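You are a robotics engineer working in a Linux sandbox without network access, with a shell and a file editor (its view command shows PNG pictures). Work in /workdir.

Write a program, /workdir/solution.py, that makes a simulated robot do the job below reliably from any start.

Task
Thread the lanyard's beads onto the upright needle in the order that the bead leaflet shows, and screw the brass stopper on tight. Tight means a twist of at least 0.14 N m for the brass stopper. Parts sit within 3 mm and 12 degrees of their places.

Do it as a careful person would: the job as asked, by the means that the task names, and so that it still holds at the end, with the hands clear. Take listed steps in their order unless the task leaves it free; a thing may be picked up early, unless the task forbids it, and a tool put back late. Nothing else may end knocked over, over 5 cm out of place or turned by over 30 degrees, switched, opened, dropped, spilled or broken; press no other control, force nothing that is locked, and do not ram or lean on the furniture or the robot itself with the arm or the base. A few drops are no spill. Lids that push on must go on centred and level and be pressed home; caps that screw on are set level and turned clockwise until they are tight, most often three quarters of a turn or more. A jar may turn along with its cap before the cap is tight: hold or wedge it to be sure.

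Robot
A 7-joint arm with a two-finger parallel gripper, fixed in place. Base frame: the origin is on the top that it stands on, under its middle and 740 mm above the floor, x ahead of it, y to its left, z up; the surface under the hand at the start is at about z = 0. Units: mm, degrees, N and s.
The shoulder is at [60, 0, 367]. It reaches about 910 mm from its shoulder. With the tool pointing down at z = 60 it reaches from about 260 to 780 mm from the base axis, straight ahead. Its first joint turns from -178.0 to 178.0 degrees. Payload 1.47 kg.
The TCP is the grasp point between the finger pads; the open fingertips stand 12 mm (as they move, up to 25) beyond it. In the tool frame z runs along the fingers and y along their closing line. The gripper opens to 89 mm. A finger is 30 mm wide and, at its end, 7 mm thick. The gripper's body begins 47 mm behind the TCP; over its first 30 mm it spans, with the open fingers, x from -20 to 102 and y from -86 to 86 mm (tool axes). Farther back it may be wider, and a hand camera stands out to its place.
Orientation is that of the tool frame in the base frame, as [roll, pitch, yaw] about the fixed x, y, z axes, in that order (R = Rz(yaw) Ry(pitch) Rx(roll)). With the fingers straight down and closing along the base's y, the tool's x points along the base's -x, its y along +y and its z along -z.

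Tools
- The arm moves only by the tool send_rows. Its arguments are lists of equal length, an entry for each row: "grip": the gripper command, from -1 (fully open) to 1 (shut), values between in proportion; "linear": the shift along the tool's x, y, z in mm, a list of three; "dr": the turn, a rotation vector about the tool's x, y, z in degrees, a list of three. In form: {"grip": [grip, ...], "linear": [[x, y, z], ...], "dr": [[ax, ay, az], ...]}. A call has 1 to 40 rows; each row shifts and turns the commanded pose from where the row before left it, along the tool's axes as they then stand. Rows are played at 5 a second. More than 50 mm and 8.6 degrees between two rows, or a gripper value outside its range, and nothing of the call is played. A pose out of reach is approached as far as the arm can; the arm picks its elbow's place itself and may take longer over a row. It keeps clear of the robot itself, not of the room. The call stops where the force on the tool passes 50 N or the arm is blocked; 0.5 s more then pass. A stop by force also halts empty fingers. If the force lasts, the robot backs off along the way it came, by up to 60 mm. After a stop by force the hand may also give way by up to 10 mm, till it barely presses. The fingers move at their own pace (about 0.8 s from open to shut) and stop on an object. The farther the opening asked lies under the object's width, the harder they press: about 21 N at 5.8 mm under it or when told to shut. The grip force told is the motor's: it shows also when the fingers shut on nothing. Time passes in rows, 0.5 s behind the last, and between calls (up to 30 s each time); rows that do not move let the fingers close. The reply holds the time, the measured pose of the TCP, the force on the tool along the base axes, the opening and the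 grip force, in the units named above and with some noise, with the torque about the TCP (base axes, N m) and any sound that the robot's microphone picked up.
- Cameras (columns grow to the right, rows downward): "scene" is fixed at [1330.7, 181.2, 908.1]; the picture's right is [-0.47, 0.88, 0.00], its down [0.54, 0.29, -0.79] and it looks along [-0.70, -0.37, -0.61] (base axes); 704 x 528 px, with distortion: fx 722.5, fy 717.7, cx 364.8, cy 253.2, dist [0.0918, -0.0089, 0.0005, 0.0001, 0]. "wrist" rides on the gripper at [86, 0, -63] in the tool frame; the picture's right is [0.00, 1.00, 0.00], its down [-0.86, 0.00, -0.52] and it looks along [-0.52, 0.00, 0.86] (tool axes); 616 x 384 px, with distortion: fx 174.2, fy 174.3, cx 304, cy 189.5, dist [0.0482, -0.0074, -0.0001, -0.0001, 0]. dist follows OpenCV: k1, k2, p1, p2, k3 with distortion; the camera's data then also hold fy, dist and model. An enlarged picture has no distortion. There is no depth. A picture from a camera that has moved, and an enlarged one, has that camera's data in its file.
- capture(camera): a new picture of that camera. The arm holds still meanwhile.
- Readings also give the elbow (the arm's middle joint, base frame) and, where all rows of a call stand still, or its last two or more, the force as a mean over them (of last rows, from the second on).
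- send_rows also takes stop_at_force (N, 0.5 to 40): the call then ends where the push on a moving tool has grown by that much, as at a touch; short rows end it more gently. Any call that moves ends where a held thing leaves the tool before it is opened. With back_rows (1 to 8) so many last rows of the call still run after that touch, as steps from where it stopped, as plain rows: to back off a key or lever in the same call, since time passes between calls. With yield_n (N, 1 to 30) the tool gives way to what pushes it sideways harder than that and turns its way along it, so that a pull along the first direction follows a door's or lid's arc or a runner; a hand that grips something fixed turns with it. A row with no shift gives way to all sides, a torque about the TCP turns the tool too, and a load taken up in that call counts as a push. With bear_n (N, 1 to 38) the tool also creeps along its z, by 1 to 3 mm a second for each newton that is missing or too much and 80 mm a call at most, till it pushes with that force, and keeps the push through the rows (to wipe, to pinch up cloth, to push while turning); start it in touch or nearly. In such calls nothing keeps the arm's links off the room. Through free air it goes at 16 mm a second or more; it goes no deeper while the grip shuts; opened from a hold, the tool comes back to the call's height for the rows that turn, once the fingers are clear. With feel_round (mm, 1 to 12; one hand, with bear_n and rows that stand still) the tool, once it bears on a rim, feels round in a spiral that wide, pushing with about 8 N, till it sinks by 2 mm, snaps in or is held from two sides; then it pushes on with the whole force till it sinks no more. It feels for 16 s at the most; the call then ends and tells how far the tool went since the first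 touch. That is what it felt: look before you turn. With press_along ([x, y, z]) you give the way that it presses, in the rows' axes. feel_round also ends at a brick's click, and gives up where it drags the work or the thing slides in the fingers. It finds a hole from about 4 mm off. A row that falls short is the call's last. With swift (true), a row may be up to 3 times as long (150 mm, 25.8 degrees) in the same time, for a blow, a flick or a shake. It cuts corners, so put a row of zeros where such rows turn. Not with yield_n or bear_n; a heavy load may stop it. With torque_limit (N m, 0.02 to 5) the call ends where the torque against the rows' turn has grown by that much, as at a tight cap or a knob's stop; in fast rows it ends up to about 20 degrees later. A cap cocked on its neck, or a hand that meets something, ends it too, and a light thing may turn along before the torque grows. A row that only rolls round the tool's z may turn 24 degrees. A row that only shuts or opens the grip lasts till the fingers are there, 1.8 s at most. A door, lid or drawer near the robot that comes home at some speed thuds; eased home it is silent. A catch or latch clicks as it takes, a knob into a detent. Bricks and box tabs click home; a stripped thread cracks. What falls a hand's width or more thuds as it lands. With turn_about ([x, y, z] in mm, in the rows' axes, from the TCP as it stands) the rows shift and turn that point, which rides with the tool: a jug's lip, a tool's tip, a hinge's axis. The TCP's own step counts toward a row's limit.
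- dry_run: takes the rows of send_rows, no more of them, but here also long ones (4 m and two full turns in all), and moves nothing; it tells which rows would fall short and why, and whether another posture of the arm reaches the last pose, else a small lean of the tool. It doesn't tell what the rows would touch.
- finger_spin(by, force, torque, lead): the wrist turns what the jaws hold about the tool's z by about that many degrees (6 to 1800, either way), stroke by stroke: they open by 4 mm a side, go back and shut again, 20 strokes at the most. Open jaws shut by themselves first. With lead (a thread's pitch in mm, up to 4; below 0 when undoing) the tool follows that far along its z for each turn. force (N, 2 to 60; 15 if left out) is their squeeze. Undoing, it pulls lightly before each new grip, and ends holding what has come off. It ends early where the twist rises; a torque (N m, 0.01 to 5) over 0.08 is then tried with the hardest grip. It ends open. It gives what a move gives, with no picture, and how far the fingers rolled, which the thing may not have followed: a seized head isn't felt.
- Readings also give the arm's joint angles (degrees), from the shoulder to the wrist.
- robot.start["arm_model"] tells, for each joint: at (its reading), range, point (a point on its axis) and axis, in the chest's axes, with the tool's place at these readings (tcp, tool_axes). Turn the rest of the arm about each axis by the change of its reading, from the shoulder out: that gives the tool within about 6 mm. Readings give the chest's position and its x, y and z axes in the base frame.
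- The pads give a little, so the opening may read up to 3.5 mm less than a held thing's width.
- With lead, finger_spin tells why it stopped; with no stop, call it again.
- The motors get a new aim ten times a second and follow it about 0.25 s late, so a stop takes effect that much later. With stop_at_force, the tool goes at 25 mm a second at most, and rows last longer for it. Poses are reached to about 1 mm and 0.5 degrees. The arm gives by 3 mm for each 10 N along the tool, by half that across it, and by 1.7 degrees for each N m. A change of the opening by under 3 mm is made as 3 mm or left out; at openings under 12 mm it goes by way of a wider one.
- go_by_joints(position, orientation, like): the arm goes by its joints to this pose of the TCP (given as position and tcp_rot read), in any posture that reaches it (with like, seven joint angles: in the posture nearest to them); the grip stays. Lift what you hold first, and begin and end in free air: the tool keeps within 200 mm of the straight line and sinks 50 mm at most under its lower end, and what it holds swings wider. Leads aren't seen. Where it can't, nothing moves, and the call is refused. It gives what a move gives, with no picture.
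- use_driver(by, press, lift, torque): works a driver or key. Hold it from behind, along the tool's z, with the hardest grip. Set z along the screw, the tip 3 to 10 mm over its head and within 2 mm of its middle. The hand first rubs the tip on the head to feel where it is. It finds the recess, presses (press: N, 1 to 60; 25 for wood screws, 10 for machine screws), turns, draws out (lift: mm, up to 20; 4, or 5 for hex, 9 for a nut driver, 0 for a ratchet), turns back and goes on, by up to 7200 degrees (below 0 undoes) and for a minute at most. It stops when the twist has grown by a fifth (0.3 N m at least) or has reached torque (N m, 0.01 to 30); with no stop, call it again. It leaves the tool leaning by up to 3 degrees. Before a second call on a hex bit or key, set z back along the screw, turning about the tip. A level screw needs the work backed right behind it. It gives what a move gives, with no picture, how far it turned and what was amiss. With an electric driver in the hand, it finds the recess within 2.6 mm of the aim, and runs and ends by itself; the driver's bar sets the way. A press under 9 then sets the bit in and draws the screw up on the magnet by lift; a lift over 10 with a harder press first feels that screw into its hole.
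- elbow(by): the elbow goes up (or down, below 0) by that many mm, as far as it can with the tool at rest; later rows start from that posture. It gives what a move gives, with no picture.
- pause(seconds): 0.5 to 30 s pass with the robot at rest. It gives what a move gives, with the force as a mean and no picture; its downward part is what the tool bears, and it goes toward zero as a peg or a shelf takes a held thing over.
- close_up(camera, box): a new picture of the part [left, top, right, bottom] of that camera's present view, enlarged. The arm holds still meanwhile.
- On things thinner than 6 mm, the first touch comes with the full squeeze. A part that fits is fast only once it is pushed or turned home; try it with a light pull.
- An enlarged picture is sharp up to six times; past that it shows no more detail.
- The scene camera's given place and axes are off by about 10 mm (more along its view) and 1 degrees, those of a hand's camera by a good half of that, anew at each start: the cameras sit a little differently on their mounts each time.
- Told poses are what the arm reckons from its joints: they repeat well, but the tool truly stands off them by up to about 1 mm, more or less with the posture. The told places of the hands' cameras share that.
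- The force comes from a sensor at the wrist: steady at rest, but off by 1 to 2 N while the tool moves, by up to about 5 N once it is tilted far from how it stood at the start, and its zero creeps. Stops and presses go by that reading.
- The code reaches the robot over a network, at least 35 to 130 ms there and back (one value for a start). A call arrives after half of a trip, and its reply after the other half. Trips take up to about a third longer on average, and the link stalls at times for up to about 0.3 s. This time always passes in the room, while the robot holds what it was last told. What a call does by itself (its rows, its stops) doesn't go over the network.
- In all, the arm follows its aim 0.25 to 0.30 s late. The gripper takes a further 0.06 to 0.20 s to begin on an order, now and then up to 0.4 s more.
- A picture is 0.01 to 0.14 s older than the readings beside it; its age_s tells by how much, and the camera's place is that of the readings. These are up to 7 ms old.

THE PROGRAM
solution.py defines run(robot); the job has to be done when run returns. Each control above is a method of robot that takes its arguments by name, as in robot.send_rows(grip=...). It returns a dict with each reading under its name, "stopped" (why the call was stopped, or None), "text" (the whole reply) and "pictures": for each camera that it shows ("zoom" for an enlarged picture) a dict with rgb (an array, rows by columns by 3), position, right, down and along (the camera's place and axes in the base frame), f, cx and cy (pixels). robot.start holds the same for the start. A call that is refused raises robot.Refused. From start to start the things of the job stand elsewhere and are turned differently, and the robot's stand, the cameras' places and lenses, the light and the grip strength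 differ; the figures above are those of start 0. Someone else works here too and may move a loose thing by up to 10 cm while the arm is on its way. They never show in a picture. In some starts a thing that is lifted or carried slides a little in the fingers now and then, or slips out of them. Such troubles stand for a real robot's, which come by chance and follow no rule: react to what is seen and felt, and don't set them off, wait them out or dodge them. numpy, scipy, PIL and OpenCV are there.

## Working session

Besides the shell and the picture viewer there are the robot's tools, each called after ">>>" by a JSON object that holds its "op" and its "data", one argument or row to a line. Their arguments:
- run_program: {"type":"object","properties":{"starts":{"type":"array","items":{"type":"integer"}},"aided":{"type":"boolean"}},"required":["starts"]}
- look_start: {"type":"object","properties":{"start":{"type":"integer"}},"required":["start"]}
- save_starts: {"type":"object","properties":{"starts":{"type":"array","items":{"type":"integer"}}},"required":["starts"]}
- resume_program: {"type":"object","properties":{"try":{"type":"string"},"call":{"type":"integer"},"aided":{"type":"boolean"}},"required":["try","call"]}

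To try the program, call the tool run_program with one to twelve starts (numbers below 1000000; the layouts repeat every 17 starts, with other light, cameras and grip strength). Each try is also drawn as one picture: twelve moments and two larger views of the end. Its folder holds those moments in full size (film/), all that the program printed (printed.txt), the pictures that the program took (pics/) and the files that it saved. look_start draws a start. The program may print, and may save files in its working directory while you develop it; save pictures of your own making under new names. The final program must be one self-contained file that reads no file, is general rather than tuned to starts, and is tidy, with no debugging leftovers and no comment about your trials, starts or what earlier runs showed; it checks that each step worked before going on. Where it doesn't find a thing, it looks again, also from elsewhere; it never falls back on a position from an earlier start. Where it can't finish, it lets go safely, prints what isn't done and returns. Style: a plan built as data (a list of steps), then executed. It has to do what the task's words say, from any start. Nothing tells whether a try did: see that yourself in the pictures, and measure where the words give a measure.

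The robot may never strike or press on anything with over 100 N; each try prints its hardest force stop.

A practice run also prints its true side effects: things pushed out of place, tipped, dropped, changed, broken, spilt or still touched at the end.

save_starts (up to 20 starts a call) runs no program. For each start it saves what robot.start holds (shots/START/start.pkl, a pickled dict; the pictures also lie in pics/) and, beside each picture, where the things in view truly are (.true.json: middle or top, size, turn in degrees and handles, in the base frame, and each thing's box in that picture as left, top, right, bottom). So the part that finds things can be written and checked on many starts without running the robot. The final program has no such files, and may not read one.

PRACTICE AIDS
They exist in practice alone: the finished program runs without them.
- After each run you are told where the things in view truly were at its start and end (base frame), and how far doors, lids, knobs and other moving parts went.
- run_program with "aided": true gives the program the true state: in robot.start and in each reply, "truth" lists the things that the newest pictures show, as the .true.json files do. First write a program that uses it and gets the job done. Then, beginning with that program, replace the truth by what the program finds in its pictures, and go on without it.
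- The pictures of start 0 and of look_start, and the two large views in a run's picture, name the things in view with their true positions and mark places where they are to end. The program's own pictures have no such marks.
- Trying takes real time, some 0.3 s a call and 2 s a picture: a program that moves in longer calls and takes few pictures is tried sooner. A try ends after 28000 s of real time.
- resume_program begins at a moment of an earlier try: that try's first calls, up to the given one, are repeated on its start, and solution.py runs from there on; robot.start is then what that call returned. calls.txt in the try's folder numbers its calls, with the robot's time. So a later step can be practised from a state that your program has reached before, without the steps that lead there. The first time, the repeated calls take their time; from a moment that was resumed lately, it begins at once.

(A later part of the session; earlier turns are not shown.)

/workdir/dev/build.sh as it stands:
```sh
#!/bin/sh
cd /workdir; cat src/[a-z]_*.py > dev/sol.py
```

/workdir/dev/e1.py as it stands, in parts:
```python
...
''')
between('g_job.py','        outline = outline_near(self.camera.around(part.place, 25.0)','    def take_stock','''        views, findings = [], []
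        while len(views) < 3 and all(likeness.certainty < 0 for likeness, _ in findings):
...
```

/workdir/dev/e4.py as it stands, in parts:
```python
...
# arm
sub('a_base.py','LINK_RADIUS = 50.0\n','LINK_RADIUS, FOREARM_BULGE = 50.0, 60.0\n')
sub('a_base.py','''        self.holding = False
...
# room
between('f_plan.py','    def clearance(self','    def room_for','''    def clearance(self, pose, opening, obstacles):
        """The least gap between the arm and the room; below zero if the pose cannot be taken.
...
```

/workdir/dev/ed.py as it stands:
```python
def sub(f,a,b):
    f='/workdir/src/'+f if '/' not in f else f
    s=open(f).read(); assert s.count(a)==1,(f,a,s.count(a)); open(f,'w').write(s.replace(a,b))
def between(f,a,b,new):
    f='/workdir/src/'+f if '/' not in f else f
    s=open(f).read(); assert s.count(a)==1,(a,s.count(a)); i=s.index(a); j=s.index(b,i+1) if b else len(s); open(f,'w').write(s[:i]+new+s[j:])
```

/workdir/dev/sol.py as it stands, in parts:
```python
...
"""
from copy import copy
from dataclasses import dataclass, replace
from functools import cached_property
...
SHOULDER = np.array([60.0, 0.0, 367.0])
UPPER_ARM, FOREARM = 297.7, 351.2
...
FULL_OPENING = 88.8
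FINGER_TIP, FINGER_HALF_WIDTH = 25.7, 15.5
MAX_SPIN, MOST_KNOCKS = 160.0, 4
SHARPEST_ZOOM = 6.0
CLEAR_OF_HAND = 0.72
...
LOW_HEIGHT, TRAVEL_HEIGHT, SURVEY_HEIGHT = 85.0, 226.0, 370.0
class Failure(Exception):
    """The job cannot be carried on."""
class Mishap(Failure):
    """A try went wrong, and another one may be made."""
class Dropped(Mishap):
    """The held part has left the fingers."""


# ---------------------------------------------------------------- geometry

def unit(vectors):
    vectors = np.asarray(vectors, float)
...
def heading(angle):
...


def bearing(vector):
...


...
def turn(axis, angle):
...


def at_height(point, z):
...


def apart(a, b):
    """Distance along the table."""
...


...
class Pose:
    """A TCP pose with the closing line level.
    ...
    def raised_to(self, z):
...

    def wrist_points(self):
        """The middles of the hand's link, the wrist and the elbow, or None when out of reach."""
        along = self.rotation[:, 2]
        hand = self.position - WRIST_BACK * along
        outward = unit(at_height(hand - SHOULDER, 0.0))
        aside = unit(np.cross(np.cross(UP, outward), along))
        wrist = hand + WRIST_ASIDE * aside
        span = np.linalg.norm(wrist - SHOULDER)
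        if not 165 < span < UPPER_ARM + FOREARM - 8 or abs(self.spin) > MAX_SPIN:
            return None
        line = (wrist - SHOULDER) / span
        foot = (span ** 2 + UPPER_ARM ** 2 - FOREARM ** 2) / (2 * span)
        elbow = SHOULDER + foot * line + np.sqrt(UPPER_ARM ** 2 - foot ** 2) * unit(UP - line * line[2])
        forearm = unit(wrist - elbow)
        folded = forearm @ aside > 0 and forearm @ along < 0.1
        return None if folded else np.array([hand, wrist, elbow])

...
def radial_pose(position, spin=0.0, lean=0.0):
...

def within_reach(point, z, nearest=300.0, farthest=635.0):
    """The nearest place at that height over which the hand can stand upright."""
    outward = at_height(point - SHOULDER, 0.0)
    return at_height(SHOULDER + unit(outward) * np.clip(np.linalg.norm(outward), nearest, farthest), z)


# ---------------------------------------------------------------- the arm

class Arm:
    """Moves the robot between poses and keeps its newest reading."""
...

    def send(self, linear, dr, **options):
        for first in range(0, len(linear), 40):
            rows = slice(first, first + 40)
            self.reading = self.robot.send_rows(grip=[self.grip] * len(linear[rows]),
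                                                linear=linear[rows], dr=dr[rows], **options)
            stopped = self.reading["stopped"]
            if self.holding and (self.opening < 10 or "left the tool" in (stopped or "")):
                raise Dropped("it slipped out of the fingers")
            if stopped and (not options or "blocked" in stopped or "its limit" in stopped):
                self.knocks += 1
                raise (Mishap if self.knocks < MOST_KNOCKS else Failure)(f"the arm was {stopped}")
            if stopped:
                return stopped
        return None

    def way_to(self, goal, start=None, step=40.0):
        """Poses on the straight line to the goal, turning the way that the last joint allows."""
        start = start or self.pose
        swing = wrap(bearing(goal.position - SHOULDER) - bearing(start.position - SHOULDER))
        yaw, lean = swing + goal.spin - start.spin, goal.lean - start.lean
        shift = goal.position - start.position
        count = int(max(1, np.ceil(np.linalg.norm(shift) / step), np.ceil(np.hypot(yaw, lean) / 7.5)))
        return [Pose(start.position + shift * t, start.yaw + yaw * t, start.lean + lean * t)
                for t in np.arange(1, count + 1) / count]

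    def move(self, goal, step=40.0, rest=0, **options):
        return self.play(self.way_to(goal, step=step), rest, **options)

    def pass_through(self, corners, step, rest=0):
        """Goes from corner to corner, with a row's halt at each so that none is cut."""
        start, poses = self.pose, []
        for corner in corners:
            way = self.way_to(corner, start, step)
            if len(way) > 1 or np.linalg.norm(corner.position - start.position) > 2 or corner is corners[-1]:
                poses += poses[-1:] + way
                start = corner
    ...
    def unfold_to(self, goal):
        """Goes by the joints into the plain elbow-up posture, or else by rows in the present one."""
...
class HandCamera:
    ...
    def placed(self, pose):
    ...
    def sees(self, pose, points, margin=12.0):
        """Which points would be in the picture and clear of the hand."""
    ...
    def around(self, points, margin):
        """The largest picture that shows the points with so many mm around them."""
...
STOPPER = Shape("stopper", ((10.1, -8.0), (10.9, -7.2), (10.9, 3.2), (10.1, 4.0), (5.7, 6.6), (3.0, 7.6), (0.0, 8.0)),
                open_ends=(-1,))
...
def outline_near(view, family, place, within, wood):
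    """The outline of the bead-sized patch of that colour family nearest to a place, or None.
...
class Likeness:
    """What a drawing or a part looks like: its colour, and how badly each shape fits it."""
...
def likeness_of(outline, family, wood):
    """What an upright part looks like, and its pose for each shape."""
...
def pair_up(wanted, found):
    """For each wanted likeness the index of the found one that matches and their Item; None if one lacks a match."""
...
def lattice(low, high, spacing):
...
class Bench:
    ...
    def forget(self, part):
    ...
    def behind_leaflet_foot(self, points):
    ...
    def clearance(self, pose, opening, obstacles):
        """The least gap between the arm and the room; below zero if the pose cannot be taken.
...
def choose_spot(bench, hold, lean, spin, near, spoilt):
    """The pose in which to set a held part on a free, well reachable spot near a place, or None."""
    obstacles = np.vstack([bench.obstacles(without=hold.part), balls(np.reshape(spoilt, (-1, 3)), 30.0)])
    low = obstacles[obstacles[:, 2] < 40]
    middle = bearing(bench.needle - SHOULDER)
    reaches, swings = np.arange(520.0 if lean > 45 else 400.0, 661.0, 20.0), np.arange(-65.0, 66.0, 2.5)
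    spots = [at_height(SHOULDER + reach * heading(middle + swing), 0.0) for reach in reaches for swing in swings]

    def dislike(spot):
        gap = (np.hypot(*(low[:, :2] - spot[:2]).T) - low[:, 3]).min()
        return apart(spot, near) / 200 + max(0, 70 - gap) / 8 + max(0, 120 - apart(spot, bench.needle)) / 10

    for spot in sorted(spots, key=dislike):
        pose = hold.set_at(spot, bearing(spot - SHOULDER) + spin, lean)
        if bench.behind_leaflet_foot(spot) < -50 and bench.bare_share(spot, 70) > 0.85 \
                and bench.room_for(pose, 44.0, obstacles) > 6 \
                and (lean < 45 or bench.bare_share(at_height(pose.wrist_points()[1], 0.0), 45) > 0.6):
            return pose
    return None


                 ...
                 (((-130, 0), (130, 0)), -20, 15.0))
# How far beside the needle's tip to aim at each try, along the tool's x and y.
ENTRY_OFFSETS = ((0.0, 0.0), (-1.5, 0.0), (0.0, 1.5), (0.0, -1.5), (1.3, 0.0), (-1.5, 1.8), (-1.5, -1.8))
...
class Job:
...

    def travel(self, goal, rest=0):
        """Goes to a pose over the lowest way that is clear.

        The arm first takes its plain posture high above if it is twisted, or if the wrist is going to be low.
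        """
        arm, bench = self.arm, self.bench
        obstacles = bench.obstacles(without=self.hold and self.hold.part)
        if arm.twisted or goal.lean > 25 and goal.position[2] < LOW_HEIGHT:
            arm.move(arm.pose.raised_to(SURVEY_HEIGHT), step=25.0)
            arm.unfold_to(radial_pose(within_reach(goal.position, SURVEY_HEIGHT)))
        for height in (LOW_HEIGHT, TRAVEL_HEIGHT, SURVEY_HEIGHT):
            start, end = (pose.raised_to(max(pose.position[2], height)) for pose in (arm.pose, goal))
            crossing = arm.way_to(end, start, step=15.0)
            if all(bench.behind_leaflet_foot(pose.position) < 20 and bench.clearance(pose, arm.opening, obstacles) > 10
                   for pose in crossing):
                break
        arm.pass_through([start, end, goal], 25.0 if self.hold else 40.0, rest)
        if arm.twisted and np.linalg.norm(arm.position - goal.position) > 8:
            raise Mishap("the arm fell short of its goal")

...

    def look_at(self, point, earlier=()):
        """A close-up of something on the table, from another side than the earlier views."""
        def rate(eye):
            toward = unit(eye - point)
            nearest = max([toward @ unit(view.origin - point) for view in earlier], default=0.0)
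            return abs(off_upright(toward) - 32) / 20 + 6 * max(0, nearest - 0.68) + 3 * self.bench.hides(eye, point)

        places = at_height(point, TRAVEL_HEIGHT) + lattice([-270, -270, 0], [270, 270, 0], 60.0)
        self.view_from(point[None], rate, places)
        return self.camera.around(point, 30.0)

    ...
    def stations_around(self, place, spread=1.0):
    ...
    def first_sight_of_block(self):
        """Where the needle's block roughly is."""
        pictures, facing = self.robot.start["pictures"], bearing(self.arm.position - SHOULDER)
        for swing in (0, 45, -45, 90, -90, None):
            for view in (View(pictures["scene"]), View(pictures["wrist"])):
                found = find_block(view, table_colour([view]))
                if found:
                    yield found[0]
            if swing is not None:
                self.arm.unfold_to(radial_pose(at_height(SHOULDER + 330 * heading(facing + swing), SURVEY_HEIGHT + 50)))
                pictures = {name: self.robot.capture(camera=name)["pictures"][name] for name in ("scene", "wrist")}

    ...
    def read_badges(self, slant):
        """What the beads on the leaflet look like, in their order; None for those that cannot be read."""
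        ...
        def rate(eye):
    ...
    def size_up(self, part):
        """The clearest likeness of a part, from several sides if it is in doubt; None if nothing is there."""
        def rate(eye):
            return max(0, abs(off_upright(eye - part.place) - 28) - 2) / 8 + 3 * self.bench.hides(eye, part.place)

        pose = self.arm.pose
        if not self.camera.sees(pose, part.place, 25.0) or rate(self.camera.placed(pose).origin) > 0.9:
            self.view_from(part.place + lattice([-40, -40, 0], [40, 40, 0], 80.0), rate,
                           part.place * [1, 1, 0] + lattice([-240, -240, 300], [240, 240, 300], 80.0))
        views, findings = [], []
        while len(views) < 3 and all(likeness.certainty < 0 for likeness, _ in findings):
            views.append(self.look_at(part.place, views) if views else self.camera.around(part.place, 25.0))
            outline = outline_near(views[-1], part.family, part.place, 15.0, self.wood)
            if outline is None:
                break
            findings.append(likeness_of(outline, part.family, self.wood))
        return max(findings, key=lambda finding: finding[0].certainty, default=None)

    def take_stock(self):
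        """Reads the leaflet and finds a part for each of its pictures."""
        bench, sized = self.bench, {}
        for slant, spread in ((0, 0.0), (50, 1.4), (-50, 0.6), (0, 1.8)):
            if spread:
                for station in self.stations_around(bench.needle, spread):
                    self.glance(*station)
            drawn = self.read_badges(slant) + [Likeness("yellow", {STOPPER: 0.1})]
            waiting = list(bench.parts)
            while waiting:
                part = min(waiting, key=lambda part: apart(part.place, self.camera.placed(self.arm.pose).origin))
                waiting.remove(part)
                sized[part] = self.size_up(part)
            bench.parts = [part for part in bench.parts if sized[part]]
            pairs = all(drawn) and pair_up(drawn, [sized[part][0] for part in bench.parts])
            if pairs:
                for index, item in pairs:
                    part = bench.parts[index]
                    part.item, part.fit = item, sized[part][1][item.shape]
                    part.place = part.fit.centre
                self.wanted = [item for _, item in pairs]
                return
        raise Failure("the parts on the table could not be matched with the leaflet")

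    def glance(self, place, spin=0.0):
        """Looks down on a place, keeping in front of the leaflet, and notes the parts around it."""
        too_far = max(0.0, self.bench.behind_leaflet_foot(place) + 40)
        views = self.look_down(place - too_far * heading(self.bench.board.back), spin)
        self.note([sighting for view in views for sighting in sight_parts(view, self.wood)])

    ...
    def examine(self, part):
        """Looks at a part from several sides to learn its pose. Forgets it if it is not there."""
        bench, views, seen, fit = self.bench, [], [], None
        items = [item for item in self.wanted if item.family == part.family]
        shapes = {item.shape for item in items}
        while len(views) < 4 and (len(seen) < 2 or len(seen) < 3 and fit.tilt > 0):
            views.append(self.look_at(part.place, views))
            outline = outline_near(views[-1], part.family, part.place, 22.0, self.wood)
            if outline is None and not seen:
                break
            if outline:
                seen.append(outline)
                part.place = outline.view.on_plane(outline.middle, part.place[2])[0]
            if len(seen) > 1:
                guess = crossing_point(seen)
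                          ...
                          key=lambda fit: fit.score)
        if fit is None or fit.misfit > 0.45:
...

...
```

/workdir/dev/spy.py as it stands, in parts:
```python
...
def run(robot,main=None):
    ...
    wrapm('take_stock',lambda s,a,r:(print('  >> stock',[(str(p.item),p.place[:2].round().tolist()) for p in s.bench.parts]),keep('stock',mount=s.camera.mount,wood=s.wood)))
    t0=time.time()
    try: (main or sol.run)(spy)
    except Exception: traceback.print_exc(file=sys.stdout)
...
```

```bash
cd /workdir/dev; cp -r ../src ../src_v1; python3 - <<'E'
from ed import *
A='a_base.py'; G='g_job.py'
sub(A,"from copy import copy\n","from contextlib import suppress\nfrom copy import copy\n")
sub(A,"MAX_SPIN, MOST_KNOCKS = 160.0, 4\n","MAX_SPIN, MAX_SWING, NEAR_BASE = 160.0, 150.0, 300.0\nMOST_KNOCKS, SHORT_BY, SHORT_TURN = 4, 12.0, 8.0\n")
sub(A,'''    """The held part has left the fingers."""
''','''    """The held part has left the fingers."""


class FellShort(Mishap):
    """The arm did not get where it was sent."""
''')
sub(A,'''        if not 165 < span < UPPER_ARM + FOREARM - 8 or abs(self.spin) > MAX_SPIN:
''','''        if not 165 < span < UPPER_ARM + FOREARM - 8 or abs(self.spin) > MAX_SPIN or abs(bearing(outward)) > MAX_SWING:
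''')
between(A,"def within_reach(","# ---------------------------------------------------------------- the arm",'''def around_base(reach, swing, z):
    return at_height(SHOULDER + reach * heading(swing), z)


def within_reach(point, z):
    """The nearest place at that height over which the hand can stand upright."""
    swing = np.clip(bearing(point - SHOULDER), 1 - MAX_SWING, MAX_SWING - 1)
    return around_base(np.clip(apart(point, SHOULDER), NEAR_BASE, 635.0), swing, z)


def track(start, end, count):
    """So many steps between two points: straight, or in a bow where that would lead close by the arm's base."""
    reaches = [apart(point, SHOULDER) for point in np.linspace(start, end, 21)]
    if min(reaches) > min(reaches[0], reaches[-1], NEAR_BASE) - 15:
        return np.linspace(start, end, count + 1)
    ends = [(apart(point, SHOULDER), bearing(point - SHOULDER), point[2]) for point in (start, end)]
    return np.array([around_base(*polar) for polar in np.linspace(*ends, count + 1)])


''')
between(A,"    def send(self","    def move(self",'''    def send(self, linear, dr, **options):
        for first in range(0, len(linear), 40):
            rows = slice(first, first + 40)
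            position, rotation = self.position, self.rotation
            for shift, swing in zip(linear[rows], dr[rows]):
                position, rotation = position + rotation @ shift, rotation @ turn(swing, 1.0)
            self.reading = self.robot.send_rows(grip=[self.grip] * len(linear[rows]),
                                                linear=linear[rows], dr=dr[rows], **options)
            stopped = self.reading["stopped"]
            if self.holding and (self.opening < 10 or "left the tool" in (stopped or "")):
                raise Dropped("it slipped out of the fingers")
            if stopped and (not options or "blocked" in stopped or "its limit" in stopped):
                self.knocks += 1
                raise (Mishap if self.knocks < MOST_KNOCKS else Failure)(f"the arm was {stopped}")
            if stopped:
                return stopped
            self.check_arrival(position, rotation)
        return None

    def check_arrival(self, position, rotation):
        askew = np.degrees(Rotation.from_matrix(rotation.T @ self.rotation).magnitude())
        if np.linalg.norm(self.position - position) > SHORT_BY or askew > SHORT_TURN:
            raise FellShort("the arm fell short of its goal")

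    def way_to(self, goal, start=None, step=40.0):
        """Poses on the way to the goal, turning the way that the first and the last joint allow."""
        start = start or self.pose
        swing = bearing(goal.position - SHOULDER) - bearing(start.position - SHOULDER)
        yaw, lean = swing + goal.spin - start.spin, goal.lean - start.lean
        length = 20 * np.linalg.norm(np.diff(track(start.position, goal.position, 20), axis=0), axis=1).max()
        count = int(max(1, np.ceil(length / step), np.ceil(np.hypot(yaw, lean) / 7.5)))
        return [Pose(position, start.yaw + yaw * index / count, start.lean + lean * index / count)
                for index, position in enumerate(track(start.position, goal.position, count))][1:]

''')
between(G,"    def travel(self","    def look_at(self",'''    def unfold_over(self, goal):
        """Rises and takes the plain posture high above a pose."""
        with suppress(FellShort):
            self.arm.move(self.arm.pose.raised_to(SURVEY_HEIGHT), step=25.0)
        self.arm.unfold_to(radial_pose(within_reach(goal.position, SURVEY_HEIGHT)))

    def cross_to(self, goal, rest):
        """Goes to a pose over the lowest way that is clear."""
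        arm, bench = self.arm, self.bench
        obstacles = bench.obstacles(without=self.hold and self.hold.part)
        for height in (LOW_HEIGHT, TRAVEL_HEIGHT, SURVEY_HEIGHT):
            start, end = (pose.raised_to(max(pose.position[2], height)) for pose in (arm.pose, goal))
            crossing = arm.way_to(end, start, step=15.0)
            if all(bench.behind_leaflet_foot(pose.position) < 20 and bench.clearance(pose, arm.opening, obstacles) > 10
                   for pose in crossing):
                break
        arm.pass_through([start, end, goal], 25.0 if self.hold else 40.0, rest)

    def travel(self, goal, rest=0):
        """Goes to a pose; by way of the plain posture if the arm is twisted, falls short or is to lie low."""
        if self.arm.twisted or goal.lean > 25 and goal.position[2] < LOW_HEIGHT:
            self.unfold_over(goal)
        try:
            self.cross_to(goal, rest)
        except FellShort:
            self.unfold_over(goal)
            self.cross_to(goal, rest)

    def view_from(self, points, rate, places):
        """Goes to the best rated pose over those places from which the points can be seen."""
        bench, obstacles, now, unreached = self.bench, self.bench.obstacles(), self.arm.pose, []
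        poses = [radial_pose(place, spin, lean) for place in places for spin in range(-135, 136, 15)
                 for lean in (0, 15, 30) if lean * abs(spin) < 1400 and apart(place, SHOULDER) > NEAR_BASE - 70]
        poses = [pose for pose in poses if self.camera.sees(pose, points).all()]
        for pose in sorted(poses, key=lambda pose: rate(self.camera.placed(pose).origin) + pose.lean / 60
                           + apart(pose.position, now.position) / 800 + abs(pose.spin - now.spin) / 300):
            if bench.behind_leaflet_foot(pose.position) < -30 and bench.clearance(pose, FULL_OPENING, obstacles) > 15 \\
                    and all(apart(pose.position, place) > 70 for place in unreached):
                with suppress(FellShort):
                    self.travel(pose, rest=1)
                    return
                unreached.append(pose.position)
        raise Mishap("there is no place to look from")

''')
sub(G,"radial_pose(at_height(SHOULDER + 330 * heading(facing + swing), SURVEY_HEIGHT + 50))","radial_pose(around_base(330.0, facing + swing, SURVEY_HEIGHT + 50))")
sub('f_plan.py',"[at_height(SHOULDER + reach * heading(middle + swing), 0.0) for","[around_base(reach, middle + swing, 0.0) for")
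between(G,"    def take_stock(self","    def glance(self",'''    def take_stock(self):
        """Reads the leaflet and finds a part for each of its pictures, ever farther from the needle."""
        bench = self.bench
        for slant, spread, radius in STOCK_ROUNDS:
            if spread:
                for station in self.stations_around(bench.needle, spread):
                    self.glance(*station)
            drawn = self.read_badges(slant) + [Likeness("yellow", {STOPPER: 0.1})]
            waiting, sized = [part for part in bench.parts if apart(part.place, bench.needle) < radius], []
            while waiting:
                part = min(waiting, key=lambda part: apart(part.place, self.camera.placed(self.arm.pose).origin))
                waiting.remove(part)
                finding = self.size_up(part)
                if finding:
                    sized.append((part, *finding))
                else:
                    bench.forget(part)
            pairs = all(drawn) and pair_up(drawn, [likeness for _, likeness, _ in sized])
            if pairs:
                for index, item in pairs:
                    part, _, fits = sized[index]
                    part.item, part.fit, part.place = item, fits[item.shape], fits[item.shape].centre
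                bench.parts, self.wanted = [part for part, _, _ in sized], [item for _, item in pairs]
                return
        raise Failure("the parts on the table could not be matched with the leaflet")

''')
sub(G,"# How far beside the needle's tip","""# Rounds of taking stock: how far aside to read the leaflet from, how widely to look again, how far off parts may be.
STOCK_ROUNDS = ((0, 0.0, 350.0), (50, 1.4, 450.0), (-50, 0.6, 450.0), (0, 1.8, 700.0))
# How far beside the needle's tip""")
E
sh build.sh; cd ..; grep -n "no place to look" -B2 -A2 dev/sol.py | head -20; awk 'length>120' dev/sol.py; python3 -m pyflakes dev/sol.py 2>/dev/null
```

```text
1397-                    return
1398-                unreached.append(pose.position)
1399:        raise Mishap("there is no place to look from")
1400-
1401-    def look_at(self, point, earlier=()):
```

```bash
cd /workdir/dev; python3 - <<'E'
from ed import *
A='a_base.py'; G='g_job.py'
sub(A,'''    """The arm did not get where it was sent."""
''','''    """The arm did not get where it was sent."""


class OutOfSight(Mishap):
    """The hand's camera cannot be brought to see something."""
''')
sub(G,'raise Mishap("there is no place to look from")','raise OutOfSight("there is no place to look from")')
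between(G,"        pose = self.arm.pose\n        if not self.camera.sees(pose, part.place, 25.0)","        return max(findings,",'''        pose, views, findings = self.arm.pose, [], []
        with suppress(OutOfSight):
            if not self.camera.sees(pose, part.place, 25.0) or rate(self.camera.placed(pose).origin) > 0.9:
                self.view_from(part.place + lattice([-40, -40, 0], [40, 40, 0], 80.0), rate,
                               part.place * [1, 1, 0] + lattice([-240, -240, 300], [240, 240, 300], 80.0))
            while len(views) < 3 and all(likeness.certainty < 0 for likeness, _ in findings):
                views.append(self.look_at(part.place, views) if views else self.camera.around(part.place, 25.0))
                outline = outline_near(views[-1], part.family, part.place, 15.0, self.wood)
                if outline is None:
                    break
                findings.append(likeness_of(outline, part.family, self.wood))
''')
sub(G,'''            views.append(self.look_at(part.place, views))
            outline = outline_near(views[-1], part.family, part.place, 22.0, self.wood)
''','''            try:
                views.append(self.look_at(part.place, views))
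            except OutOfSight:
                break
            outline = outline_near(views[-1], part.family, part.place, 22.0, self.wood)
''')
s=open('spy.py').read()
if 'check_arrival' not in s:
    s=s.replace("    t0=time.time()\n","""    g2=sol.Arm.check_arrival
    def ca(self,p,r):
        d=np.linalg.norm(self.position-p); a=np.degrees(Rot.from_matrix(r.T@self.rotation).magnitude())
        if d>3 or a>2: print('  >> SHORT %.1f mm %.1f deg'%(d,a),p,'r %.0f'%sol.apart(p,sol.SHOULDER),[l for l in self.reading['text'].split('\\n') if 'short' in l or 'row' in l])
        g2(self,p,r)
    sol.Arm.check_arrival=ca
    t0=time.time()
""")
    open('spy.py','w').write(s)
E
sh build.sh; cd ..; awk 'length>120' dev/sol.py; python3 -m pyflakes dev/sol.py 2>/dev/null; python3 - <<'E'
import sys; sys.path.insert(0,'dev')
import sol, numpy as np
from sol import *
np.set_printoptions(precision=0,suppress=True)
a=radial_pose(np.array([-100,-190,370.]),40); b=radial_pose(np.array([549,-312,370.]),0)
class R: start={}
arm=Arm(R())
for p in arm.way_to(b,a): print(p.position,round(apart(p.position,SHOULDER)),round(p.spin))
a=radial_pose(np.array([-100,-190,370.]),40); b=radial_pose(np.array([300,500,226.]),0)
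w=arm.way_to(b,a); print(len(w),max(np.linalg.norm(p.position-q.position) for p,q in zip(w,w[1:])),min(apart(p.position,SHOULDER) for p in w))
print(arm.way_to(b,b))
E
printf "import sys; sys.path.insert(0,'/workdir/dev')\nfrom spy import run\n" > solution.py
```

```text
[ -95. -210.  370.] 261 38
[ -88. -231.  370.] 274 37
[ -78. -251.  370.] 287 35
[ -67. -271.  370.] 299 34
[ -54. -291.  370.] 312 32
[ -38. -310.  370.] 325 31
[ -21. -328.  370.] 338 29
[  -1. -345.  370.] 350 28
[  20. -361.  370.] 363 26
[  43. -376.  370.] 376 25
[  68. -389.  370.] 389 23
[  94. -400.  370.] 401 22
[ 123. -409.  370.] 414 20
[ 152. -417.  370.] 427 18
[ 183. -422.  370.] 440 17
[ 214. -425.  370.] 452 15
[ 247. -426.  370.] 465 14
[ 280. -424.  370.] 478 12
[ 314. -420.  370.] 491 11
[ 348. -413.  370.] 504 9
[ 383. -403.  370.] 516 8
[ 417. -390.  370.] 529 6
[ 451. -375.  370.] 542 5
[ 485. -357.  370.] 555 3
[ 517. -336.  370.] 567 2
[ 549. -312.  370.] 580 0
48 39.61367777263108 254.77447484221355
[Pose(position=array([300., 500., 226.]), yaw=np.float64(64.35899417569472), lean=0.0)]
```

>>> {"op": "run_program", "data": {
  "starts": [305,169,186,181,177,171,174,156,183,182,175,150],
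  "aided": true
}}

```text
start 305: the program ran to its end; ended at 554 s after 261 calls; force stops 0; side effects: none; picture: runs/034_start305/film.png
truly, at the start (base frame, mm): disc bead middle [645.0, -324.0, 5.0], turned -105.0 degrees; round bead middle [478.0, -328.0, 9.0], turned -135.0 degrees; barrel bead middle [443.0, -391.0, 10.0], turned -138.0 degrees; hex bead middle [510.0, -216.0, 8.0], turned -134.0 degrees; round bead middle [526.0, -404.0, 9.0], turned -63.0 degrees; hex bead middle [70.0, -300.0, 8.0], turned -8.0 degrees; barrel bead middle [360.0, -209.0, 10.0], turned 160.0 degrees; round bead middle [251.0, -286.0, 9.0], turned -80.0 degrees; disc bead middle [548.0, -310.0, 5.0], turned 78.0 degrees; brass stopper middle [165.0, -205.0, 8.0], turned 158.0 degrees
truly, at the end (base frame, mm): disc bead middle [364.0, -275.0, 157.0], turned -137.0 degrees; round bead middle [364.0, -275.0, 39.0], turned -173.0 degrees; barrel bead middle [365.0, -275.0, 58.0], turned -146.0 degrees; hex bead middle [365.0, -275.0, 75.0], turned -120.0 degrees; round bead middle [365.0, -275.0, 91.0], turned -169.0 degrees; hex bead middle [364.0, -275.0, 108.0], turned 56.0 degrees; barrel bead middle [364.0, -275.0, 125.0], turned 155.0 degrees; round bead middle [365.0, -275.0, 144.0], turned -81.0 degrees; disc bead middle [365.0, -275.0, 25.0], turned 51.0 degrees; brass stopper middle [365.0, -275.0, 170.0], turned 27.0 degrees; bead leaflet middle [368.0, -543.0, 133.0], turned 179.0 degrees

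start 169: the program ran to its end; ended at 487 s after 215 calls; force stops 0; side effects: none; picture: runs/034_start169/film.png
truly, at the start (base frame, mm): disc bead middle [645.0, -324.0, 5.0], turned -105.0 degrees; round bead middle [478.0, -328.0, 9.0], turned -135.0 degrees; barrel bead middle [443.0, -391.0, 10.0], turned -138.0 degrees; hex bead middle [510.0, -216.0, 8.0], turned -134.0 degrees; round bead middle [526.0, -404.0, 9.0], turned -63.0 degrees; hex bead middle [70.0, -300.0, 8.0], turned -8.0 degrees; barrel bead middle [360.0, -209.0, 10.0], turned 160.0 degrees; round bead middle [251.0, -286.0, 9.0], turned -80.0 degrees; disc bead middle [548.0, -310.0, 5.0], turned 78.0 degrees; brass stopper middle [165.0, -205.0, 8.0], turned 158.0 degrees; bead leaflet middle [368.0, -543.0, 133.0], turned 179.0 degrees; blue cord plug middle [0.0, -401.0, 7.0], turned 180.0 degrees; blue strand middle [5.0, -275.0, 4.0]; orange cord plug middle [-57.0, -401.0, 7.0], turned 180.0 degrees; orange strand middle [-52.0, -275.0, 4.0]
truly, at the end (base frame, mm): disc bead middle [365.0, -275.0, 157.0], turned -137.0 degrees; round bead middle [364.0, -275.0, 39.0], turned -144.0 degrees; hex bead middle [366.0, -275.0, 75.0], turned -108.0 degrees; round bead middle [364.0, -275.0, 91.0], turned -168.0 degrees; hex bead middle [364.0, -275.0, 108.0], turned 57.0 degrees; barrel bead middle [365.0, -276.0, 125.0], turned 155.0 degrees; round bead middle [365.0, -275.0, 144.0], turned -81.0 degrees; disc bead middle [366.0, -275.0, 25.0], turned 52.0 degrees; brass stopper middle [365.0, -275.0, 170.0], turned 49.0 degrees; bead leaflet middle [368.0, -543.0, 133.0], turned 179.0 degrees

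start 186: the program ran to its end; ended at 485 s after 213 calls; force stops 0; side effects: none; picture: runs/034_start186/film.png
truly, at the start (base frame, mm): disc bead middle [645.0, -324.0, 5.0], turned -105.0 degrees; round bead middle [478.0, -328.0, 9.0], turned -135.0 degrees; barrel bead middle [443.0, -391.0, 10.0], turned -138.0 degrees; hex bead middle [510.0, -216.0, 8.0], turned -134.0 degrees; round bead middle [526.0, -404.0, 9.0], turned -63.0 degrees; hex bead middle [70.0, -300.0, 8.0], turned -8.0 degrees; barrel bead middle [360.0, -209.0, 10.0], turned 160.0 degrees; round bead middle [251.0, -286.0, 9.0], turned -80.0 degrees; disc bead middle [548.0, -310.0, 5.0], turned 78.0 degrees; brass stopper middle [165.0, -205.0, 8.0], turned 158.0 degrees
truly, at the end (base frame, mm): disc bead middle [365.0, -275.0, 157.0], turned -138.0 degrees; round bead middle [365.0, -275.0, 39.0], turned -169.0 degrees; hex bead middle [365.0, -275.0, 75.0], turned -120.0 degrees; round bead middle [365.0, -276.0, 91.0], turned -169.0 degrees; hex bead middle [365.0, -275.0, 108.0], turned 64.0 degrees; barrel bead middle [365.0, -275.0, 125.0], turned 156.0 degrees; round bead middle [365.0, -276.0, 144.0], turned -80.0 degrees; disc bead middle [364.0, -275.0, 25.0], turned 48.0 degrees; brass stopper middle [365.0, -275.0, 170.0], turned 46.0 degrees; bead leaflet middle [368.0, -543.0, 133.0], turned 179.0 degrees

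start 181: the program ran to its end; ended at 670 s after 309 calls; force stops 0; side effects: none; picture: runs/034_start181/film.png
truly, at the start (base frame, mm): disc bead middle [366.0, 266.0, 5.0], turned -113.0 degrees; round bead middle [343.0, 160.0, 9.0], turned 130.0 degrees; barrel bead middle [669.0, 134.0, 10.0], turned -151.0 degrees; hex bead middle [297.0, 146.0, 8.0], turned -33.0 degrees; round bead middle [676.0, 241.0, 9.0], turned 137.0 degrees; hex bead middle [257.0, 102.0, 8.0], turned -153.0 degrees; barrel bead middle [484.0, 423.0, 10.0], turned 20.0 degrees; round bead middle [389.0, 138.0, 9.0], turned 115.0 degrees; disc bead middle [466.0, 232.0, 5.0], turned -77.0 degrees; brass stopper middle [479.0, 4.0, 8.0], turned 119.0 degrees; bead leaflet middle [663.0, -71.0, 133.0], turned -135.0 degrees
truly, at the end (base frame, mm): disc bead middle [523.0, 135.0, 157.0], turned -112.0 degrees; round bead middle [523.0, 135.0, 39.0], turned 149.0 degrees; hex bead middle [524.0, 134.0, 75.0], turned -16.0 degrees; round bead middle [524.0, 134.0, 91.0], turned 138.0 degrees; hex bead middle [523.0, 134.0, 108.0], turned -135.0 degrees; barrel bead middle [524.0, 135.0, 125.0], turned -14.0 degrees; round bead middle [524.0, 135.0, 144.0], turned 113.0 degrees; disc bead middle [523.0, 134.0, 25.0], turned -59.0 degrees; brass stopper middle [523.0, 134.0, 170.0], turned -14.0 degrees; bead leaflet middle [663.0, -71.0, 133.0], turned -135.0 degrees

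start 177: the program ran to its end; ended at 472 s after 215 calls; force stops 0; side effects: none; picture: runs/034_start177/film.png
truly, at the start (base frame, mm): disc bead middle [339.0, 633.0, 5.0], turned 158.0 degrees; round bead middle [341.0, 323.0, 9.0], turned 142.0 degrees; barrel bead middle [282.0, 363.0, 10.0], turned 118.0 degrees; hex bead middle [234.0, 389.0, 8.0], turned 58.0 degrees; round bead middle [391.0, 358.0, 9.0], turned -156.0 degrees; hex bead middle [324.0, 419.0, 8.0], turned -127.0 degrees; barrel bead middle [156.0, 555.0, 10.0], turned 161.0 degrees; round bead middle [289.0, 597.0, 9.0], turned -66.0 degrees; disc bead middle [163.0, 500.0, 5.0], turned 106.0 degrees; brass stopper middle [253.0, 211.0, 8.0], turned -3.0 degrees
truly, at the end (base frame, mm): disc bead middle [275.0, 465.0, 157.0], turned -177.0 degrees; round bead middle [274.0, 464.0, 39.0], turned -175.0 degrees; barrel bead middle [274.0, 465.0, 58.0], turned 117.0 degrees; hex bead middle [275.0, 465.0, 75.0], turned 96.0 degrees; round bead middle [275.0, 466.0, 91.0], turned -142.0 degrees; hex bead middle [275.0, 466.0, 108.0], turned -32.0 degrees; barrel bead middle [274.0, 465.0, 125.0], turned 158.0 degrees; round bead middle [274.0, 465.0, 144.0], turned -55.0 degrees; disc bead middle [275.0, 465.0, 25.0], turned 136.0 degrees; brass stopper middle [275.0, 465.0, 170.0], turned -116.0 degrees; bead leaflet middle [540.0, 467.0, 133.0], turned -87.0 degrees

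start 171: the program ran to its end; ended at 494 s after 231 calls; force stops 0; side effects: none; picture: runs/034_start171/film.png
truly, at the start (base frame, mm): disc bead middle [253.0, -739.0, 5.0], turned -127.0 degrees; round bead middle [-16.0, -563.0, 9.0], turned 158.0 degrees; barrel bead middle [398.0, -513.0, 10.0], turned -60.0 degrees; hex bead middle [275.0, -627.0, 8.0], turned -23.0 degrees; round bead middle [151.0, -467.0, 9.0], turned -84.0 degrees; hex bead middle [97.0, -575.0, 8.0], turned -8.0 degrees; barrel bead middle [179.0, -684.0, 10.0], turned -75.0 degrees; round bead middle [172.0, -373.0, 9.0], turned 11.0 degrees; disc bead middle [201.0, -502.0, 5.0], turned 180.0 degrees; brass stopper middle [17.0, -439.0, 8.0], turned -157.0 degrees
truly, at the end (base frame, mm): disc bead middle [170.0, -558.0, 157.0], turned -133.0 degrees; round bead middle [169.0, -558.0, 39.0], turned -124.0 degrees; hex bead middle [170.0, -559.0, 75.0], turned -30.0 degrees; round bead middle [170.0, -559.0, 91.0], turned -73.0 degrees; hex bead middle [171.0, -559.0, 108.0], turned 74.0 degrees; barrel bead middle [170.0, -559.0, 125.0], turned -71.0 degrees; round bead middle [169.0, -559.0, 144.0], turned 1.0 degrees; disc bead middle [170.0, -558.0, 25.0], turned -104.0 degrees; brass stopper middle [170.0, -559.0, 170.0], turned 69.0 degrees; bead leaflet middle [32.0, -803.0, 133.0], turned 136.0 degrees

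start 174: the program ran to its end; ended at 548 s after 250 calls; force stops 0; side effects: none; picture: runs/034_start174/film.png
truly, at the start (base frame, mm): disc bead middle [393.0, -736.0, 5.0], turned 94.0 degrees; round bead middle [141.0, -478.0, 9.0], turned 125.0 degrees; barrel bead middle [240.0, -515.0, 10.0], turned 100.0 degrees; hex bead middle [354.0, -496.0, 8.0], turned 92.0 degrees; round bead middle [197.0, -682.0, 9.0], turned -12.0 degrees; hex bead middle [84.0, -538.0, 8.0], turned 48.0 degrees; barrel bead middle [103.0, -604.0, 10.0], turned -39.0 degrees; round bead middle [205.0, -606.0, 9.0], turned 171.0 degrees; disc bead middle [276.0, -742.0, 5.0], turned 113.0 degrees; brass stopper middle [127.0, -365.0, 8.0], turned -43.0 degrees; blue cord plug middle [106.0, -247.0, 7.0], turned 135.0 degrees; orange cord plug middle [66.0, -207.0, 7.0], turned 135.0 degrees; blue strand middle [21.0, -340.0, 4.0]
truly, at the end (base frame, mm): disc bead middle [276.0, -594.0, 157.0], turned 99.0 degrees; round bead middle [275.0, -594.0, 39.0], turned 149.0 degrees; hex bead middle [276.0, -593.0, 75.0], turned 85.0 degrees; round bead middle [276.0, -593.0, 91.0], turned -96.0 degrees; hex bead middle [275.0, -594.0, 108.0], turned 70.0 degrees; barrel bead middle [275.0, -594.0, 125.0], turned -126.0 degrees; round bead middle [275.0, -594.0, 144.0], turned 39.0 degrees; disc bead middle [277.0, -594.0, 25.0], turned 100.0 degrees; brass stopper middle [276.0, -594.0, 170.0], turned -176.0 degrees; bead leaflet middle [66.0, -756.0, 133.0], turned 138.0 degrees

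start 156: the program ran to its end; ended at 595 s after 286 calls; force stops 1, the hardest at 50 N; side effects: none; picture: runs/034_start156/film.png
truly, at the start (base frame, mm): disc bead middle [660.0, -429.0, 5.0], turned -107.0 degrees; round bead middle [359.0, -195.0, 9.0], turned -29.0 degrees; barrel bead middle [571.0, -202.0, 10.0], turned -118.0 degrees; hex bead middle [764.0, -307.0, 8.0], turned -143.0 degrees; round bead middle [426.0, -421.0, 9.0], turned 52.0 degrees; hex bead middle [549.0, -370.0, 8.0], turned 94.0 degrees; barrel bead middle [500.0, -226.0, 10.0], turned 89.0 degrees; round bead middle [536.0, -460.0, 9.0], turned -57.0 degrees; disc bead middle [666.0, -118.0, 5.0], turned -34.0 degrees; brass stopper middle [811.0, -356.0, 8.0], turned 9.0 degrees
truly, at the end (base frame, mm): disc bead middle [565.0, -325.0, 25.0], turned -68.0 degrees; round bead middle [565.0, -325.0, 39.0], turned -28.0 degrees; barrel bead middle [565.0, -324.0, 58.0], turned -147.0 degrees; hex bead middle [565.0, -325.0, 75.0], turned 166.0 degrees; round bead middle [565.0, -326.0, 91.0], turned 68.0 degrees; hex bead middle [564.0, -325.0, 108.0], turned -178.0 degrees; barrel bead middle [564.0, -325.0, 125.0], turned 90.0 degrees; round bead middle [565.0, -325.0, 144.0], turned -157.0 degrees; disc bead middle [565.0, -325.0, 157.0], turned -56.0 degrees; brass stopper middle [565.0, -325.0, 170.0], turned -120.0 degrees; bead leaflet middle [572.0, -593.0, 133.0], turned -178.0 degrees

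start 183: the program ran to its end; ended at 562 s after 269 calls; force stops 0; side effects: none; picture: runs/034_start183/film.png
truly, at the start (base frame, mm): disc bead middle [97.0, 332.0, 5.0], turned -112.0 degrees; round bead middle [404.0, 206.0, 9.0], turned 171.0 degrees; barrel bead middle [323.0, 317.0, 10.0], turned -99.0 degrees; hex bead middle [268.0, 386.0, 8.0], turned 87.0 degrees; round bead middle [377.0, 673.0, 9.0], turned 146.0 degrees; hex bead middle [222.0, 344.0, 8.0], turned -21.0 degrees; barrel bead middle [330.0, 662.0, 10.0], turned 119.0 degrees; round bead middle [411.0, 306.0, 9.0], turned 118.0 degrees; disc bead middle [322.0, 599.0, 5.0], turned -22.0 degrees; brass stopper middle [367.0, 438.0, 8.0], turned -31.0 degrees
truly, at the end (base frame, mm): disc bead middle [325.0, 415.0, 157.0], turned -119.0 degrees; round bead middle [324.0, 416.0, 39.0], turned -147.0 degrees; hex bead middle [325.0, 414.0, 75.0], turned 141.0 degrees; round bead middle [325.0, 415.0, 91.0], turned 152.0 degrees; hex bead middle [325.0, 416.0, 108.0], turned -32.0 degrees; barrel bead middle [326.0, 415.0, 125.0], turned 127.0 degrees; round bead middle [325.0, 415.0, 144.0], turned 151.0 degrees; disc bead middle [325.0, 415.0, 25.0], turned -12.0 degrees; brass stopper middle [325.0, 415.0, 170.0], turned -117.0 degrees; bead leaflet middle [589.0, 408.0, 133.0], turned -92.0 degrees

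start 182: the program ran to its end; ended at 555 s after 259 calls; force stops 0; side effects: none; picture: runs/034_start182/film.png
truly, at the start (base frame, mm): disc bead middle [300.0, -273.0, 5.0], turned -81.0 degrees; round bead middle [405.0, -167.0, 9.0], turned -125.0 degrees; barrel bead middle [492.0, -236.0, 10.0], turned -60.0 degrees; hex bead middle [580.0, -450.0, 8.0], turned 141.0 degrees; round bead middle [674.0, -346.0, 9.0], turned 141.0 degrees; hex bead middle [450.0, -372.0, 8.0], turned 92.0 degrees; barrel bead middle [372.0, -280.0, 10.0], turned -141.0 degrees; round bead middle [241.0, -358.0, 9.0], turned -64.0 degrees; disc bead middle [558.0, -314.0, 5.0], turned -167.0 degrees; brass stopper middle [168.0, -261.0, 8.0], turned -53.0 degrees; bead leaflet middle [324.0, -552.0, 133.0], turned 171.0 degrees
truly, at the end (base frame, mm): disc bead middle [414.0, -325.0, 25.0], turned -78.0 degrees; round bead middle [415.0, -324.0, 39.0], turned -148.0 degrees; barrel bead middle [415.0, -325.0, 58.0], turned -78.0 degrees; hex bead middle [415.0, -325.0, 75.0], turned 159.0 degrees; round bead middle [415.0, -325.0, 91.0], turned 121.0 degrees; hex bead middle [416.0, -325.0, 108.0], turned 120.0 degrees; barrel bead middle [415.0, -325.0, 125.0], turned -99.0 degrees; round bead middle [415.0, -325.0, 144.0], turned -44.0 degrees; disc bead middle [415.0, -325.0, 157.0], turned -177.0 degrees; brass stopper middle [415.0, -325.0, 170.0], turned 151.0 degrees; bead leaflet middle [324.0, -552.0, 133.0], turned 171.0 degrees

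start 175: the program ran to its end; ended at 625 s after 293 calls; force stops 0; side effects: none; picture: runs/034_start175/film.png
truly, at the start (base frame, mm): disc bead middle [670.0, -247.0, 5.0], turned -31.0 degrees; round bead middle [509.0, -369.0, 9.0], turned 73.0 degrees; barrel bead middle [669.0, -201.0, 10.0], turned -36.0 degrees; hex bead middle [433.0, -210.0, 8.0], turned -75.0 degrees; round bead middle [585.0, -381.0, 9.0], turned 113.0 degrees; hex bead middle [562.0, -236.0, 8.0], turned -47.0 degrees; barrel bead middle [779.0, -92.0, 10.0], turned -113.0 degrees; round bead middle [722.0, -233.0, 9.0], turned -48.0 degrees; disc bead middle [738.0, -289.0, 5.0], turned -55.0 degrees; brass stopper middle [455.0, -293.0, 8.0], turned 132.0 degrees
truly, at the end (base frame, mm): disc bead middle [615.0, -325.0, 25.0], turned -134.0 degrees; round bead middle [614.0, -325.0, 39.0], turned 82.0 degrees; barrel bead middle [614.0, -325.0, 58.0], turned -53.0 degrees; hex bead middle [615.0, -325.0, 75.0], turned -54.0 degrees; round bead middle [615.0, -324.0, 91.0], turned -36.0 degrees; hex bead middle [614.0, -325.0, 108.0], turned -117.0 degrees; barrel bead middle [615.0, -325.0, 125.0], turned -147.0 degrees; round bead middle [614.0, -325.0, 144.0], turned -77.0 degrees; disc bead middle [615.0, -325.0, 157.0], turned -56.0 degrees; brass stopper middle [615.0, -325.0, 170.0], turned -21.0 degrees; bead leaflet middle [624.0, -581.0, 133.0], turned -177.0 degrees

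start 150: the program ran to its end; ended at 518 s after 241 calls; force stops 0; side effects: none; picture: runs/034_start150/film.png
truly, at the start (base frame, mm): disc bead middle [556.0, -317.0, 5.0], turned -49.0 degrees; round bead middle [444.0, -174.0, 9.0], turned 66.0 degrees; barrel bead middle [618.0, -319.0, 10.0], turned 115.0 degrees; hex bead middle [489.0, -317.0, 8.0], turned 167.0 degrees; round bead middle [741.0, -297.0, 9.0], turned 54.0 degrees; hex bead middle [654.0, -108.0, 8.0], turned 78.0 degrees; barrel bead middle [689.0, -293.0, 10.0], turned -43.0 degrees; round bead middle [462.0, -258.0, 9.0], turned -133.0 degrees; disc bead middle [601.0, -217.0, 5.0], turned -131.0 degrees; brass stopper middle [345.0, -115.0, 8.0], turned 0.0 degrees; bead leaflet middle [566.0, -537.0, 133.0], turned -178.0 degrees; blue cord plug middle [200.0, -401.0, 7.0], turned 180.0 degrees; blue strand middle [205.0, -275.0, 4.0]; orange cord plug middle [143.0, -401.0, 7.0], turned 180.0 degrees; orange strand middle [148.0, -275.0, 4.0]
truly, at the end (base frame, mm): disc bead middle [565.0, -275.0, 25.0], turned 37.0 degrees; round bead middle [565.0, -275.0, 39.0], turned 80.0 degrees; barrel bead middle [565.0, -275.0, 58.0], turned 172.0 degrees; hex bead middle [566.0, -275.0, 75.0], turned 175.0 degrees; round bead middle [565.0, -275.0, 91.0], turned 65.0 degrees; hex bead middle [564.0, -275.0, 108.0], turned 59.0 degrees; barrel bead middle [565.0, -275.0, 125.0], turned -28.0 degrees; round bead middle [565.0, -275.0, 144.0], turned -115.0 degrees; disc bead middle [566.0, -275.0, 157.0], turned -50.0 degrees; brass stopper middle [565.0, -275.0, 170.0], turned -134.0 degrees; bead leaflet middle [566.0, -537.0, 133.0], turned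 -178.0 degrees
```

```bash
cd /workdir; cp dev/final_v1.py solution.py; grep -H "SHORT" runs/034_*/log.txt | sed 's/runs.034_start//' | cut -c1-260 | head -70; echo; grep -H "!!\|Traceback\|  [a-z].*: " runs/034_*/log.txt | sed 's/runs.034_start//' | grep -v ">>\|#" | cut -c1-200 | head -60
```

```text
156/log.txt:  !! pick Mishap the arm was stopped in row 6: the force on the tool passed its limit at 50 N (the readings are from after the stop); the commanded pose is now the measured one
156/log.txt:  black disc bead: the arm was stopped in row 6: the force on the tool passed its limit at 50 N (the readings are from after the stop); the commanded pose is now the measured one
175/log.txt:  !! bring_over_needle Dropped it slipped out of the fingers
175/log.txt:  !! enter Dropped it slipped out of the fingers
175/log.txt:  green hex bead: it slipped out of the fingers
175/log.txt:  !! bring_over_needle Mishap it has shifted in the fingers
175/log.txt:  !! enter Mishap it has shifted in the fingers
175/log.txt:  black disc bead: it has shifted in the fingers
181/log.txt:  !! bring_over_needle Mishap it has shifted in the fingers
181/log.txt:  !! enter Mishap it has shifted in the fingers
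181/log.txt:  blue barrel bead: it has shifted in the fingers
181/log.txt:  !! pick Mishap it is no longer there
181/log.txt:  yellow hex bead: it is no longer there
181/log.txt:  !! bring_over_needle Mishap it has shifted in the fingers
181/log.txt:  !! enter Mishap it has shifted in the fingers
181/log.txt:  black disc bead: it has shifted in the fingers
182/log.txt:  !! pick Mishap the fingers did not close on it
182/log.txt:  brass stopper: the fingers did not close on it
305/log.txt:  !! bring_over_needle Mishap it has shifted in the fingers
305/log.txt:  !! enter Mishap it has shifted in the fingers
305/log.txt:  brass stopper: it has shifted in the fingers
```

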